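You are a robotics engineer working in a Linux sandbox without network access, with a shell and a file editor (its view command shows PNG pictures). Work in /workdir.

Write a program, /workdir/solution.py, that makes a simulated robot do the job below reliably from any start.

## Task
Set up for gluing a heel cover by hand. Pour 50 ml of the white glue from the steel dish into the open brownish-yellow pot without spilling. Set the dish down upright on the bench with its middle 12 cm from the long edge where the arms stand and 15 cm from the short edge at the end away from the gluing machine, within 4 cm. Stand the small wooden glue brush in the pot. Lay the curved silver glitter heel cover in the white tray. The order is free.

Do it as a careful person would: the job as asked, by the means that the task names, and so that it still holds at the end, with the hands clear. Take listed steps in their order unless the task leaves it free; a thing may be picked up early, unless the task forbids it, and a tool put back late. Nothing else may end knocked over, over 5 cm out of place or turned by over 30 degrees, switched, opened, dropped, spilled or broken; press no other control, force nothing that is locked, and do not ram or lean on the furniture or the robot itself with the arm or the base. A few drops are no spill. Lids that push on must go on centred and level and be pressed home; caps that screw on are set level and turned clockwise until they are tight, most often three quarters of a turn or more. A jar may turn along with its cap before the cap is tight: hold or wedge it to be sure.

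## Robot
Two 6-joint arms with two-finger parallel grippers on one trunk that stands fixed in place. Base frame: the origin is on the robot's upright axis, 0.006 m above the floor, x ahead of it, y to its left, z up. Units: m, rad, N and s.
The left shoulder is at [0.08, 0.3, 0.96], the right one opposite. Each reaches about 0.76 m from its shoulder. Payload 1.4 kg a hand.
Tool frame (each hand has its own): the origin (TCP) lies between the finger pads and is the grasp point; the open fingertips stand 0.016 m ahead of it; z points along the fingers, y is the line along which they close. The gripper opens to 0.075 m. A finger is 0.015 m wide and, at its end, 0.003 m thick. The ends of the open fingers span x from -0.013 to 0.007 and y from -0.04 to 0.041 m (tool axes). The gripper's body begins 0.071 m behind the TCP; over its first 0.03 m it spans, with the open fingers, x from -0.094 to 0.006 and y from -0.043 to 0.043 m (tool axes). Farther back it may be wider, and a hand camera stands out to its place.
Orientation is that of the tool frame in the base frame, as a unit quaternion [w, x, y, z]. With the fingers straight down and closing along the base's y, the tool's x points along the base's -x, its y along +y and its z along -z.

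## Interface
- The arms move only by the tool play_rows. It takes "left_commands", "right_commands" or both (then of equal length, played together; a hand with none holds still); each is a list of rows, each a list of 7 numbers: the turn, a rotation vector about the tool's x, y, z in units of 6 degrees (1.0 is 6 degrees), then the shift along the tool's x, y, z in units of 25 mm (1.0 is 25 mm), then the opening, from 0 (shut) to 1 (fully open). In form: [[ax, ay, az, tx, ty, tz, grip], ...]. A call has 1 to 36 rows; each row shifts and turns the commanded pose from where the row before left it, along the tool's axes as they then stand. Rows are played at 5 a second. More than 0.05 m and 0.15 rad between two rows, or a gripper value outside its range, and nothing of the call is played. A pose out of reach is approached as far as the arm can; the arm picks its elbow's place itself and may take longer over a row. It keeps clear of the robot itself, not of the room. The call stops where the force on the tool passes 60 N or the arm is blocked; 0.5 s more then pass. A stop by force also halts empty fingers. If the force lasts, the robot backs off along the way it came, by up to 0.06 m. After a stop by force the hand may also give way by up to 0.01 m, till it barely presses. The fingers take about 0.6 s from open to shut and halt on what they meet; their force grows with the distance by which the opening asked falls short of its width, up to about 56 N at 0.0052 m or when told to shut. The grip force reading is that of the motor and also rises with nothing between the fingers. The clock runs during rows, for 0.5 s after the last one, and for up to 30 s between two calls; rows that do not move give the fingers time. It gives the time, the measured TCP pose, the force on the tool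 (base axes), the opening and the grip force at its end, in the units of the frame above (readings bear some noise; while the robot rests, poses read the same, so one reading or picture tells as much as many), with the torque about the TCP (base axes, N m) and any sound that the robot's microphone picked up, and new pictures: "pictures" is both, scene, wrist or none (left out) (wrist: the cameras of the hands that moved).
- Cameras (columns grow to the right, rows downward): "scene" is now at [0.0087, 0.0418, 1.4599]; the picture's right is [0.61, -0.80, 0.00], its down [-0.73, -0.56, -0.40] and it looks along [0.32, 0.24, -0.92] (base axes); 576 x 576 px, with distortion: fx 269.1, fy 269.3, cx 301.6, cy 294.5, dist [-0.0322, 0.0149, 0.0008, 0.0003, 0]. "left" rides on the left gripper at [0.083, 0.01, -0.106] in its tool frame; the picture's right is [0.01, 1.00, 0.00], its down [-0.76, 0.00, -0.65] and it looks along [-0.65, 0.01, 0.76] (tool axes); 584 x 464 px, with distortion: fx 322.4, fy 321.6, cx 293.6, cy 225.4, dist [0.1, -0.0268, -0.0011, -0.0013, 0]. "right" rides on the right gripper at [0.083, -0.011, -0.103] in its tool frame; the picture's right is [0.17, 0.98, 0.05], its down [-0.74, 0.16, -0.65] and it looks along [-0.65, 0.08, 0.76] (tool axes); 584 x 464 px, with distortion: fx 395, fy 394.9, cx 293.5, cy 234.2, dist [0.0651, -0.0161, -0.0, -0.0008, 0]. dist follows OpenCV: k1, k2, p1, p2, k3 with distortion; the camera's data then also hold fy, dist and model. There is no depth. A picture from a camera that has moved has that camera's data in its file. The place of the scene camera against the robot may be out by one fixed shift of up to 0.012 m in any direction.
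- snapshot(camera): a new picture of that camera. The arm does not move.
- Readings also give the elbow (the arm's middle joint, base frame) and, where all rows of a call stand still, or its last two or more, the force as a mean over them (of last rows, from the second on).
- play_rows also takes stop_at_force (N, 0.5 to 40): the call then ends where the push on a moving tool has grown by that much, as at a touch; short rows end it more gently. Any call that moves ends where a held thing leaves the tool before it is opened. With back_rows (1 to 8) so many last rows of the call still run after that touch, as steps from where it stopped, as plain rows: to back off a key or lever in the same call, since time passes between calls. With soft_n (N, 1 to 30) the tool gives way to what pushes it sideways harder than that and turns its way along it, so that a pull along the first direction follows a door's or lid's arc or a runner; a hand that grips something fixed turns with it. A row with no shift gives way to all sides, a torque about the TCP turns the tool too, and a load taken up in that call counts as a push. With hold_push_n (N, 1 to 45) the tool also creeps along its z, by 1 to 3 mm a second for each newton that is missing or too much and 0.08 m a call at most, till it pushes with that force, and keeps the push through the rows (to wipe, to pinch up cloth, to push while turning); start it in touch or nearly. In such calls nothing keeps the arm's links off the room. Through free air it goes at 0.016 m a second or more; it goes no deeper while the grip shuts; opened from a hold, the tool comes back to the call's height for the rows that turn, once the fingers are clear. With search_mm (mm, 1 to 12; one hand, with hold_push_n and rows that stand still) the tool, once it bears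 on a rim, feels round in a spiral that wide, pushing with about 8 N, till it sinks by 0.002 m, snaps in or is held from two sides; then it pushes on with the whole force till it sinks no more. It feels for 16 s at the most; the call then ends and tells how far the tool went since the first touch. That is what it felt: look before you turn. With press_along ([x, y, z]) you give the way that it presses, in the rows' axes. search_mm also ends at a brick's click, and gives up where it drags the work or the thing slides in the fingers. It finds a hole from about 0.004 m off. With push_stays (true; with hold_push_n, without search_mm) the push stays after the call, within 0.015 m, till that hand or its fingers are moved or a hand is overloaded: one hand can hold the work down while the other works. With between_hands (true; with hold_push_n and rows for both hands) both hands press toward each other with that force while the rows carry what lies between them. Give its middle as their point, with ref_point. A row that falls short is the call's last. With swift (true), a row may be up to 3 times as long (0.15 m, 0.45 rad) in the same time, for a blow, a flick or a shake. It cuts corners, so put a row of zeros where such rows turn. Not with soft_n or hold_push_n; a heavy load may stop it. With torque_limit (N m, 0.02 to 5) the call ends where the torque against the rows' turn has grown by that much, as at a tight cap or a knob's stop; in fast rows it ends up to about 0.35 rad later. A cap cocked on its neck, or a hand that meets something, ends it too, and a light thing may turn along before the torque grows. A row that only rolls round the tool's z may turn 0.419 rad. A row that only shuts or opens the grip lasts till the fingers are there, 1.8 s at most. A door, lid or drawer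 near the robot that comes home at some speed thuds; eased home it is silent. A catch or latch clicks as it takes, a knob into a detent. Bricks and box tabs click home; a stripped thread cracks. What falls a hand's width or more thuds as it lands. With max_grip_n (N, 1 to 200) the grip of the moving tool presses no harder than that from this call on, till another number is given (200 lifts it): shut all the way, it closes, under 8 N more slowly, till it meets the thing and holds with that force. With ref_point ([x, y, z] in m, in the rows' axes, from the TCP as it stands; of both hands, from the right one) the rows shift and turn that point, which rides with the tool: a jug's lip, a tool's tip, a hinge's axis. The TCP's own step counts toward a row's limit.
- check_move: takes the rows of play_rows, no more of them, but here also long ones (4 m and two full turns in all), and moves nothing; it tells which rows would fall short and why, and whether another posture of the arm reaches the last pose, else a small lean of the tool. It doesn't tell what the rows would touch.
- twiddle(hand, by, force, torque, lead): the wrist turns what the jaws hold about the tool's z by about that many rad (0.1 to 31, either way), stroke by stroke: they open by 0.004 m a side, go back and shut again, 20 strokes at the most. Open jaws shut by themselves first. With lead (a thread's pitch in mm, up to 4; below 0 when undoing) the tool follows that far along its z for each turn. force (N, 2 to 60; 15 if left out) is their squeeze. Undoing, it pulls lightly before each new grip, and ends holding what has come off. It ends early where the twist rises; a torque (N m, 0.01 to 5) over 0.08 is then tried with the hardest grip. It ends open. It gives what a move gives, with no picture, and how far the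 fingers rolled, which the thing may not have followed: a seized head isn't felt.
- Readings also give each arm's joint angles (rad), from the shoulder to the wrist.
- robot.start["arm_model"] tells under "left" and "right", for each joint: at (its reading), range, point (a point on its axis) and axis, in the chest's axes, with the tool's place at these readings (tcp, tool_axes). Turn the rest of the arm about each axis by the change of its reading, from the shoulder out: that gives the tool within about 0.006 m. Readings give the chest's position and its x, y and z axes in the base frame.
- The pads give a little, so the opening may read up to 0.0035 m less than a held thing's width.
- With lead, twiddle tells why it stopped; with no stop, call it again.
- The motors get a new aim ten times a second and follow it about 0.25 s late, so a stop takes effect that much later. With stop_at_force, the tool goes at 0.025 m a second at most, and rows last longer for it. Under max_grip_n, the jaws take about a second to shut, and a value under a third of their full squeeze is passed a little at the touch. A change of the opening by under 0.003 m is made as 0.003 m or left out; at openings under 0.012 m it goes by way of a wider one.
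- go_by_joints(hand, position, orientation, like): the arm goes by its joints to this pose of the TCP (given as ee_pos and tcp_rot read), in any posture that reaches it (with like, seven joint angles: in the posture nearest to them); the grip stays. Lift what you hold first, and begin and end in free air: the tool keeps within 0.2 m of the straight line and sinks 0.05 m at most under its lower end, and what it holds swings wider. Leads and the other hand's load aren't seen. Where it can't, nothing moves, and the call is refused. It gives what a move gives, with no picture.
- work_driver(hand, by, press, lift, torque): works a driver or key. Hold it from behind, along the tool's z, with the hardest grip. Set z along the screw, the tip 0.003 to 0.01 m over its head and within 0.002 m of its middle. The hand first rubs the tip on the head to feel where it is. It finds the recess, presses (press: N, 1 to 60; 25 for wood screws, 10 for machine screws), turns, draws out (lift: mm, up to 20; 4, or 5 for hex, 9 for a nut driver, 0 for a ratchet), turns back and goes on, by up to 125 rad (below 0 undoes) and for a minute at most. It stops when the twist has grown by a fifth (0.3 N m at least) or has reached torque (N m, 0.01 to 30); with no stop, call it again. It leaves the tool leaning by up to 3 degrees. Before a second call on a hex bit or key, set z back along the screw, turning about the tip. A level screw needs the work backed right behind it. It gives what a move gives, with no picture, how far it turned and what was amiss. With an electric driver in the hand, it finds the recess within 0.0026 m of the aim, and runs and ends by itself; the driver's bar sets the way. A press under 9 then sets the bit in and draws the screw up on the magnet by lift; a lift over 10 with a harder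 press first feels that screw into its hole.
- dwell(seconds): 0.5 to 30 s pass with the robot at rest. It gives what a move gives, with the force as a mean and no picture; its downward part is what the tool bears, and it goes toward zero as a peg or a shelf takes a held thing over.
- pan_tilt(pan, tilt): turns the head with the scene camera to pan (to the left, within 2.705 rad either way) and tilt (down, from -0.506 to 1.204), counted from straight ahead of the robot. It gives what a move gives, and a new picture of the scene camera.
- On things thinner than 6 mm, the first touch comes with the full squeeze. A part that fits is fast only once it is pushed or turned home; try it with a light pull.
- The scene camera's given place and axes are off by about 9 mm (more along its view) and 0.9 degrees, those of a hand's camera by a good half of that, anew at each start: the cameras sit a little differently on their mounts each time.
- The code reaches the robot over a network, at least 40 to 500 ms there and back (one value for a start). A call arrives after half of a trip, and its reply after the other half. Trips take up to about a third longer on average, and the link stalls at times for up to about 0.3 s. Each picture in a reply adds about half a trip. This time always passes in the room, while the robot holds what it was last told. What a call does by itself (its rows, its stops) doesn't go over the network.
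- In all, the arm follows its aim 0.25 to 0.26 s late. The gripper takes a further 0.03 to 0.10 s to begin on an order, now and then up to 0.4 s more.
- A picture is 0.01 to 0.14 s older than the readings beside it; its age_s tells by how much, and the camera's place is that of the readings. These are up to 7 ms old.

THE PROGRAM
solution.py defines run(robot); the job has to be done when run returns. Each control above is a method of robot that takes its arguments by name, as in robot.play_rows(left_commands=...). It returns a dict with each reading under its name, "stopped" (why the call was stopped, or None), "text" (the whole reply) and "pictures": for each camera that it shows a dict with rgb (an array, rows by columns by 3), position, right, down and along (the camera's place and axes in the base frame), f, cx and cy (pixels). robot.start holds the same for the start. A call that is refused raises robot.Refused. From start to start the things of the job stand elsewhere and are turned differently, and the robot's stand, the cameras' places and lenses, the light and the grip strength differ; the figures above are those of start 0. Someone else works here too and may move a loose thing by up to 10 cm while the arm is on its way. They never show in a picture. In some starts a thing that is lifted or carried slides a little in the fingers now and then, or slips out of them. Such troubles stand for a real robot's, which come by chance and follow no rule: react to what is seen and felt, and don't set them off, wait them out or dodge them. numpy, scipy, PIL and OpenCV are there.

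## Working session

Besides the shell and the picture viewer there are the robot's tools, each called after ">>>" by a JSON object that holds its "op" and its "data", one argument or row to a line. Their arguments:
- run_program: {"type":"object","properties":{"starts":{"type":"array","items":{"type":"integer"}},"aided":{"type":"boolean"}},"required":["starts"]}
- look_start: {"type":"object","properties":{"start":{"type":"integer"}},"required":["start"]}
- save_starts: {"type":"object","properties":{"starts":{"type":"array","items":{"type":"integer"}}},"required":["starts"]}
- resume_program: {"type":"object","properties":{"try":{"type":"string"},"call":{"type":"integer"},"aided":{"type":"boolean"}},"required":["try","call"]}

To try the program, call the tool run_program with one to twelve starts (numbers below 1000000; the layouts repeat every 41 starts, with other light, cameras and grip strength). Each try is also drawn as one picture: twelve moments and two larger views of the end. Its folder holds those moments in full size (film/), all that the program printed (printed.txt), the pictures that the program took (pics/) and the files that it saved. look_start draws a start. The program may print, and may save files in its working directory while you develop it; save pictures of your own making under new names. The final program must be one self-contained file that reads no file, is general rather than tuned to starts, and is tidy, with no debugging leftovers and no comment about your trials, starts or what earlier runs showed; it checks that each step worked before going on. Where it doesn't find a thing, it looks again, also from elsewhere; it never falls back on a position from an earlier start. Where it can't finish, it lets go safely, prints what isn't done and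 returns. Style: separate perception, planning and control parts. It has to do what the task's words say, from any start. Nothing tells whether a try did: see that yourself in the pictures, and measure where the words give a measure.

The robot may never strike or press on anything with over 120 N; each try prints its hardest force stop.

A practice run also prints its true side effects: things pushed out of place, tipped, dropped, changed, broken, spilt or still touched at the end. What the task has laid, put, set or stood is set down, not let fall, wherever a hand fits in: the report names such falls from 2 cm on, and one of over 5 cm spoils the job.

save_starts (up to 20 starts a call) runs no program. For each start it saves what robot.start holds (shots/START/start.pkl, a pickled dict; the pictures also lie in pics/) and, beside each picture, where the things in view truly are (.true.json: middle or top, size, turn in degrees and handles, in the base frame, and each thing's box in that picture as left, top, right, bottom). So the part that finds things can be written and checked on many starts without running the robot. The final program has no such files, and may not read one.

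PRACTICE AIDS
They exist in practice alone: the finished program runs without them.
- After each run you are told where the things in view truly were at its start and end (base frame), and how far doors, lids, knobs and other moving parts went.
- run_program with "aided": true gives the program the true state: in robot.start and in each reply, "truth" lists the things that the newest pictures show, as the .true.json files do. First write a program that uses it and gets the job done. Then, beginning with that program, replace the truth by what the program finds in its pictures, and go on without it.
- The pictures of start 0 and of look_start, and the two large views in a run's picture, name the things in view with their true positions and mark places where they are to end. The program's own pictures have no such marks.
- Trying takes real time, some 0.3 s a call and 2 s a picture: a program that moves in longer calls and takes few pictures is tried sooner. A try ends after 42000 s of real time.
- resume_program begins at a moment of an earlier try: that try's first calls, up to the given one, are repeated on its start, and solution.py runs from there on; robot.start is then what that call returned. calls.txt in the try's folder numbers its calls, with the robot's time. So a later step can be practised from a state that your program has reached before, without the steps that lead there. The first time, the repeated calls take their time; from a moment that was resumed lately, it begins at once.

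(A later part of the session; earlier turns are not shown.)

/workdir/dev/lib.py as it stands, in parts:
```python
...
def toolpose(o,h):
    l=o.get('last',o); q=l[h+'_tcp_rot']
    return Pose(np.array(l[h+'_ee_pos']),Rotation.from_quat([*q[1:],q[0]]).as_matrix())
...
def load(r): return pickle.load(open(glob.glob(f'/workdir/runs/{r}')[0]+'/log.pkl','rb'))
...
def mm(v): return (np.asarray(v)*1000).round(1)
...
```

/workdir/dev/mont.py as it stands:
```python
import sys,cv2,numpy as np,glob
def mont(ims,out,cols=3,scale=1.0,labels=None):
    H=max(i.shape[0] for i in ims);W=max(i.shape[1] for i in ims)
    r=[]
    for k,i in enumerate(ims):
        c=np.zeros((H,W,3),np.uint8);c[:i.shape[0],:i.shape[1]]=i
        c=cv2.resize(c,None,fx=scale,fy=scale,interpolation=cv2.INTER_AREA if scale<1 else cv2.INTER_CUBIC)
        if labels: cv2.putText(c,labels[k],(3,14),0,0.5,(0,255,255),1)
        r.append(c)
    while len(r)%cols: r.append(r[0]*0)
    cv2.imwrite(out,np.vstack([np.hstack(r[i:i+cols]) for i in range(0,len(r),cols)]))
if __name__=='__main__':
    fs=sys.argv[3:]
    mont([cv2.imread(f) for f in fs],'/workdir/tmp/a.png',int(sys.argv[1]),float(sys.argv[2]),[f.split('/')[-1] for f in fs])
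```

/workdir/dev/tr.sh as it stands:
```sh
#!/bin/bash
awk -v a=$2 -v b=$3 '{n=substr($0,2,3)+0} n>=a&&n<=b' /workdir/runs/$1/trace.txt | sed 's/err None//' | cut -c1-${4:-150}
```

```bash
cd /workdir && cp tmp/final_v6.py solution.py && dev/tr.sh 052_start10638 5 205 140 | grep -v "note tray\|cover share\|=====\|RECOVER\|!!"; cd dev; cat t_fold.py | head -30; cat > t_x.py <<'E'
from lib import *
L=load('052*10638')
def show(a,b):
    for i in range(a,b):
        o=L[i][1]; T=toolpose(o,'right'); l=o['last']
        print(i,o['stack'].split('/')[-3][:6],o['stack'].split('/')[-2][:6],'p',mm(T.p),'lean %.1f pitch %.1f'%(np.degrees(T.R[2,1]),np.degrees(T.R[2,0])),'F',(T.R.T@l['right_ft_force']).round(0),'M',(T.R.T@l['right_moment']).round(2),'g %.1f'%(l['right_grip_width']*1e3),l['right_finger_force'])
show(int(sys.argv[1]),int(sys.argv[2]))
E
OMP_NUM_THREADS=1 python t_x.py 76 102
```

```text
[  5   15.7] note dish [ 0.666 -0.294  0.752] d 0.44 sup 1.00 lev 23.4 ml 76.9 shore 0.64 err [ 6.  17.9 -2. ] [-4.   6.3]
[  7   23.3] note dish [ 0.66  -0.299  0.741] d 0.23 sup 0.99 lev 23.7 ml 75.5 shore 0.97 err [ -0.4  12.7 -12.6] [-4.   0.3]
[  7   23.3] scale 0.9833 true 0.9803 head [ 20.4   9.9 -16.2] cam [[0.4, -5.0, -7.1]] goal [ 0.6855 -0.3922  0.7209]
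[  7   23.3] plan_cover (0.83, 29, False) 0.0s
[  7   23.3] plan_cover (1.24, 29, False) 0.0s
[ 11   33.0] note heel cover [ 0.452 -0.115  0.722] d 0.28 yaw -112  1.02/0.79 1.02/0.79 err [  9.8  -3.4 -13.1] 
[ 11   33.0] plan_cover (0.8, 29, False) 0.0s
[ 15   38.9] note heel cover [ 0.462 -0.131  0.722] d 0.18 yaw -109  1.03/0.80 1.06/0.82 err [ 20.2 -18.8 -13.1] 
[ 17   41.1] note heel cover [ 0.458 -0.138  0.722] d 0.16 yaw -113  1.02/0.80 1.02/0.80 err [ 16.  -26.3 -13.1] 
[ 22   47.2] note heel cover [ 0.457 -0.138  0.722] d 0.17 yaw -113  1.03/0.80 1.03/0.80 err [ 14.9 -25.9 -13.1] 
[ 28   56.4] touch_down True right lag [2.  1.8 6.8] z 30.7 Fz 0.5 M 0.07 g 60.0 0.0
[ 30   57.8] note heel cover [ 0.442 -0.125  0.722] d 0.15 yaw -107  0.95/0.86 0.95/0.86 err [ -2.8 -13.4 -13.1] 
[ 32   60.0] note heel cover [ 0.441 -0.124  0.722] d 0.16 yaw -106  0.94/0.86 0.94/0.86 err [ -4.3 -12.5 -13.1] 
[ 39   70.6] touch_down True right lag [1.6 0.6 4.7] z 12.4 Fz 2.4 M 0.02 g 60.0 0.1
[ 39   70.6] landed [  0.    0.  -11.3] [[0.4, -5.0, -7.1], [-0.3, -4.9, -6.4], [0.1, -4.6, -6.3], [-0.0, -4.6, -6.3], [0.1, -4.6, -6.2]]
[ 52   86.8] press_evenly None right lag [24.3  5.  29.4] z 14.6 Fz 9.2 M 0.09 g 60.0 0.5
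[ 59   99.6] set_grip None right lag [24.   1.6 28.7] z 13.9 Fz 10.5 M -0.04 g 0.0 2.5
[ 60  102.8] plan_cover (0.77, 29, False) 0.0s
[ 60  102.8] plan_cover (0.97, 29, False) 0.0s
[ 64  108.6] note heel cover [ 0.466 -0.091  0.722] d 0.3 yaw -114  1.00/0.84 1.00/0.84 err [ -3.6  -5.9 -13.1] 
[ 66  110.8] note heel cover [ 0.47  -0.092  0.722] d 0.28 yaw -114  1.01/0.84 1.01/0.84 err [  0.3  -6.7 -13.1] 
[ 66  110.8] plan_cover (0.84, 29, False) 0.0s
[ 70  117.0] note heel cover [ 0.472 -0.1    0.722] d 0.17 yaw -110  0.98/0.85 0.98/0.85 err [  2.3 -15.2 -13.1] 
[ 74  121.9] note heel cover [ 0.473 -0.102  0.722] d 0.17 yaw -111  0.97/0.85 0.97/0.85 err [  2.9 -16.7 -13.1] 
[ 80  131.3] touch_down True right lag [2.3 1.8 4.5] z 17.4 Fz 0.0 M 0.08 g 59.8 0.1
[ 80  131.3] landed [  0.    0.  -12.8] [[0.4, -5.0, -7.1], [-0.3, -4.9, -6.4], [0.1, -4.6, -6.3], [-0.0, -4.6, -6.3], [0.1, -4.6, -6.2]]
[ 93  147.6] press_evenly None right lag [20.2  5.4 29.1] z 14.5 Fz 8.2 M 0.09 g 59.8 0.0
[100  155.5] set_grip None right lag [18.8  1.9 27.5] z 12.9 Fz 7.8 M -0.02 g 0.0 37.6
[101  158.8] plan_cover (0.92, 29, False) 0.0s
[101  158.8] plan_cover (0.93, 29, False) 0.0s
[105  164.6] note heel cover [ 0.481 -0.066  0.722] d 0.29 yaw -114  0.98/0.81 0.98/0.81 err [ -5.6  -7.8 -13.1] 
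[105  164.6] plan_cover (0.88, 29, False) 0.0s
[109  170.7] note heel cover [ 0.486 -0.072  0.722] d 0.17 yaw -109  0.95/0.84 0.95/0.84 err [ -0.9 -13.8 -13.1] 
[113  175.4] note heel cover [ 0.488 -0.074  0.722] d 0.17 yaw -109  0.95/0.84 0.95/0.84 err [  0.6 -15.8 -13.1] 
[119  184.7] touch_down True right lag [ 0.7 -0.1  6.2] z 17.8 Fz -0.2 M 0.01 g 60.0 0.1
[119  184.7] landed [  0.    0.  -14.7] [[0.4, -5.0, -7.1], [-0.3, -4.9, -6.4], [0.1, -4.6, -6.3], [-0.0, -4.6, -6.3], [0.1, -4.6, -6.2]]
[124  191.3] press_evenly None right lag [16.7  4.8 29.1] z 12.8 Fz 8.5 M 0.09 g 60.0 0.1
[131  199.4] set_grip None right lag [16.5  3.7 26.9] z 10.6 Fz 8.1 M 0.01 g 0.0 34.0
[132  202.6] plan_cover (1.09, 29, False) 0.0s
[132  202.6] plan_cover (1.08, 29, False) 0.0s
[136  208.5] note heel cover [ 0.484 -0.03   0.722] d 0.29 yaw -87  1.01/0.78 0.97/0.61 err [ -6.4  -7.2 -13.1] 
[138  211.9] note heel cover [ 0.494 -0.03   0.722] d 0.28 yaw -85  0.98/0.80 0.98/0.80 err [  3.6  -6.6 -13.1] 
[138  211.9] plan_cover (2.18, 29, False) 0.0s
[142  218.4] note heel cover [ 0.491 -0.038  0.722] d 0.16 yaw -85  0.92/0.83 0.92/0.83 err [  0.6 -14.5 -13.1] 
[146  223.0] note heel cover [ 0.49  -0.037  0.722] d 0.17 yaw -85  0.92/0.83 0.92/0.83 err [ -0.2 -14.5 -13.1] 
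[154  234.8] touch_down True right lag [0.2 0.7 6.3] z 13.2 Fz 2.8 M -0.05 g 60.0 0.0
[154  234.8] landed [  0.   0. -12.] [[0.4, -5.0, -7.1], [-0.3, -4.9, -6.4], [0.1, -4.6, -6.3], [-0.0, -4.6, -6.3], [0.1, -4.6, -6.2]]
[162  245.1] press_evenly None right lag [18.8  9.2 28.9] z 12.5 Fz 6.4 M 0.07 g 60.0 0.0
[169  253.4] set_grip None right lag [19.5  6.  27.9] z 11.5 Fz 7.2 M -0.02 g 0.0 36.8
[170  256.7] plan_cover (1.75, 29, False) 0.0s
[170  256.7] plan_cover (1.75, 29, False) 0.0s
[174  262.1] note heel cover [0.484 0.005 0.722] d 0.29 yaw -64  1.00/0.82 0.98/0.55 err [  0.5  -6.1 -13.1] 
[176  264.3] note heel cover [0.488 0.006 0.722] d 0.28 yaw -63  1.01/0.82 1.01/0.82 err [  4.8  -4.8 -13.1] 
[176  264.3] plan_cover (1.7, 29, False) 0.0s
[181  271.4] note heel cover [ 0.489 -0.002  0.722] d 0.16 yaw -65  0.93/0.85 0.93/0.85 err [  6.  -12.7 -13.1] 
[185  276.0] note heel cover [ 0.488 -0.003  0.722] d 0.17 yaw -66  0.92/0.85 0.92/0.85 err [  5.4 -14.3 -13.1] 
[192  286.7] touch_down True right lag [1.6 0.9 7.8] z 15.7 Fz 1.2 M 0.02 g 60.0 0.1
[192  286.7] landed [  0.    0.  -11.8] [[0.4, -5.0, -7.1], [-0.3, -4.9, -6.4], [0.1, -4.6, -6.3], [-0.0, -4.6, -6.3], [0.1, -4.6, -6.2]]
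[196  292.3] press_evenly None right lag [17.7 10.8 28.3] z 10.4 Fz 6.4 M 0.1 g 60.0 0.1
[203  309.6] set_grip None right lag [19.7  9.8 28.1] z 10.2 Fz 5.2 M -0.03 g 1.0 1.1
[204  312.8] plan_cover (1.72, 29, False) 0.0s
[204  312.8] plan_cover (0.84, 10, False) 0.0s
from lib import *
ims=[];lab=[];rows=[]
for d in sorted(glob.glob('/workdir/runs/'+sys.argv[1])):
    try: L=pickle.load(open(d+'/log.pkl','rb'))
    except Exception: continue
    c=[i for i,(t,o) in enumerate(L) if i and t=='LayCover' and 'inspect' in o['stack'] and 'pose' in o]
    td=[i for i,(t,o) in enumerate(L) if i and t=='LayCover' and 'touch_down' in o['stack']]
    if len(c)<2 or not td: continue
    h=[i for i,(t,o) in enumerate(L) if i and t=='LayCover' and 'look_closely' in o['stack'] and 'pose' in o and i<td[-1]][-1]
    side=L[h][1]['args']['camera']; A=toolpose(L[h][1],side); B=toolpose(L[td[-1]][1],side); T=Pose(*L[h][1]['tools'][side])
    o=L[c[-1]][1]; v=logview(o); tray=Pose(*o['places']['tray'])
    fr=Pose(tray.p-UP*.02,tray.R@turn_z(0 if tray.R[:,0]@T.R[:,1]>0 else math.pi))
    x,y=np.meshgrid(np.arange(-.09,.09,.001),np.arange(.055,-.055,-.001)); im=sample(v.rgb.astype(np.float32),v.project(fr.to_world(np.stack([x,y,0*x],-1)))).astype(np.uint8)[...,::-1]
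    hv=logview(L[h][1]); q=hv.project(T.to_world([0,0,.035])); hi=cv2.resize(cv2.getRectSubPix(hv.rgb[...,::-1].copy(),(270,150),tuple(map(float,q))),(180,100),interpolation=cv2.INTER_AREA)
    dv=B.p-A.p; s=dv@unit(T.R[:,1]*FLAT)/-dv[2]
    rows.append((s,np.vstack([hi,im[:110,:180]]),f"{d.split('start')[1]} s{s:.2f} l{T.R[2,1]:.2f}"))
rows.sort(key=lambda r:r[0]); mont([r[1] for r in rows],'/workdir/tmp/a.png',9,1.0,[r[2] for r in rows])
76 g play p [465.8 -97.8 765.1] lean -2.4 pitch -30.9 F [-1.  1. -1.] M [ 0.03 -0.02 -0.03] g 59.8 0.1
77 g play p [464.9 -98.2 757.3] lean -2.6 pitch -30.8 F [-1. -1. -1.] M [ 0.08 -0.01  0.03] g 59.8 0.1
78 g play p [464.9 -99.  749.5] lean -2.4 pitch -30.9 F [ 0. -1. -2.] M [0.05 0.01 0.01] g 59.8 0.2
79 g play p [466.8 -98.4 749.1] lean -2.4 pitch -31.1 F [-1. -3. -5.] M [0.04 0.09 0.  ] g 60.0 0.6
80 g play p [469.1 -96.6 749.6] lean -2.5 pitch -31.0 F [-2.  4.  1.] M [ 0.08  0.02 -0.01] g 59.8 0.1
81 g play p [482.9 -93.2 748.5] lean -1.0 pitch -33.4 F [ -3.  -4. -10.] M [0.11 0.07 0.02] g 60.0 0.3
82 g play p [485.2 -92.3 748.4] lean -1.1 pitch -34.0 F [ -3.  -4. -11.] M [ 0.07 -0.03 -0.08] g 59.8 0.0
83 g play p [485.7 -92.6 748.2] lean -1.2 pitch -33.9 F [-3. -4. -9.] M [ 0.12 -0.01  0.02] g 59.8 0.0
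84 g play p [486.  -92.4 748.1] lean -1.6 pitch -33.7 F [ -3.  -4. -10.] M [ 0.08 -0.02 -0.01] g 59.8 0.1
85 g play p [486.9 -92.6 748.1] lean -1.7 pitch -33.8 F [ -3.  -4. -10.] M [ 0.1  -0.    0.01] g 59.8 0.1
86 g play p [487.1 -92.6 748.1] lean -2.0 pitch -33.5 F [ -3.  -4. -10.] M [ 0.1   0.01 -0.07] g 59.8 0.0
87 g play p [487.  -92.4 748.2] lean -2.1 pitch -33.6 F [-3. -5. -8.] M [ 0.1  -0.03 -0.07] g 59.8 0.1
88 g play p [487.  -92.1 748.1] lean -2.7 pitch -33.7 F [ -2.  -5. -11.] M [ 0.07 -0.01 -0.06] g 59.8 0.0
89 g play p [487.4 -92.6 747.9] lean -3.1 pitch -33.4 F [-2. -7. -9.] M [ 0.08 -0.11 -0.06] g 59.8 0.1
90 g play p [487.3 -92.3 748.1] lean -3.1 pitch -33.4 F [-2. -4. -9.] M [ 0.08 -0.   -0.08] g 59.8 0.0
91 g play p [487.4 -92.5 748.1] lean -3.2 pitch -33.3 F [-2. -5. -8.] M [ 0.11  0.   -0.11] g 59.8 0.0
92 g play p [487.4 -92.5 748.1] lean -3.2 pitch -33.3 F [-3. -5. -8.] M [ 0.07 -0.04 -0.1 ] g 59.8 0.1
93 g play p [487.3 -92.3 748.2] lean -3.7 pitch -33.2 F [-3. -5. -7.] M [ 0.08 -0.01 -0.12] g 59.8 0.0
94 g play p [487.  -93.8 747.8] lean -4.1 pitch -33.4 F [-4. -6. -8.] M [ 0.01 -0.07 -0.04] g 49.8 0.5
95 g play p [486.9 -94.3 747.5] lean -4.1 pitch -33.4 F [-4. -5. -8.] M [ 0.01 -0.07  0.05] g 39.9 0.2
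96 g play p [486.6 -94.8 747.3] lean -4.2 pitch -33.4 F [-4. -2. -7.] M [ 0.03 -0.04 -0.  ] g 30.0 0.7
97 g play p [486.  -95.3 747. ] lean -4.5 pitch -33.4 F [-3. -4. -8.] M [-0.   -0.04  0.04] g 20.1 0.4
98 g play p [486.  -95.7 746.9] lean -4.5 pitch -33.4 F [-4. -2. -7.] M [ 0.04 -0.07 -0.06] g 10.2 0.1
99 g play p [485.9 -95.8 746.6] lean -4.5 pitch -33.4 F [-3. -2. -7.] M [-0.02 -0.03 -0.02] g 0.0 37.3
100 g play p [485.9 -95.8 746.6] lean -4.5 pitch -33.4 F [-3. -2. -7.] M [-0.02 -0.01 -0.05] g 0.0 37.6
101 g play p [460.2 -91.5 851.2] lean -3.2 pitch -29.9 F [ 1. -2.  1.] M [-0.1   0.01 -0.03] g 0.0 36.7
```

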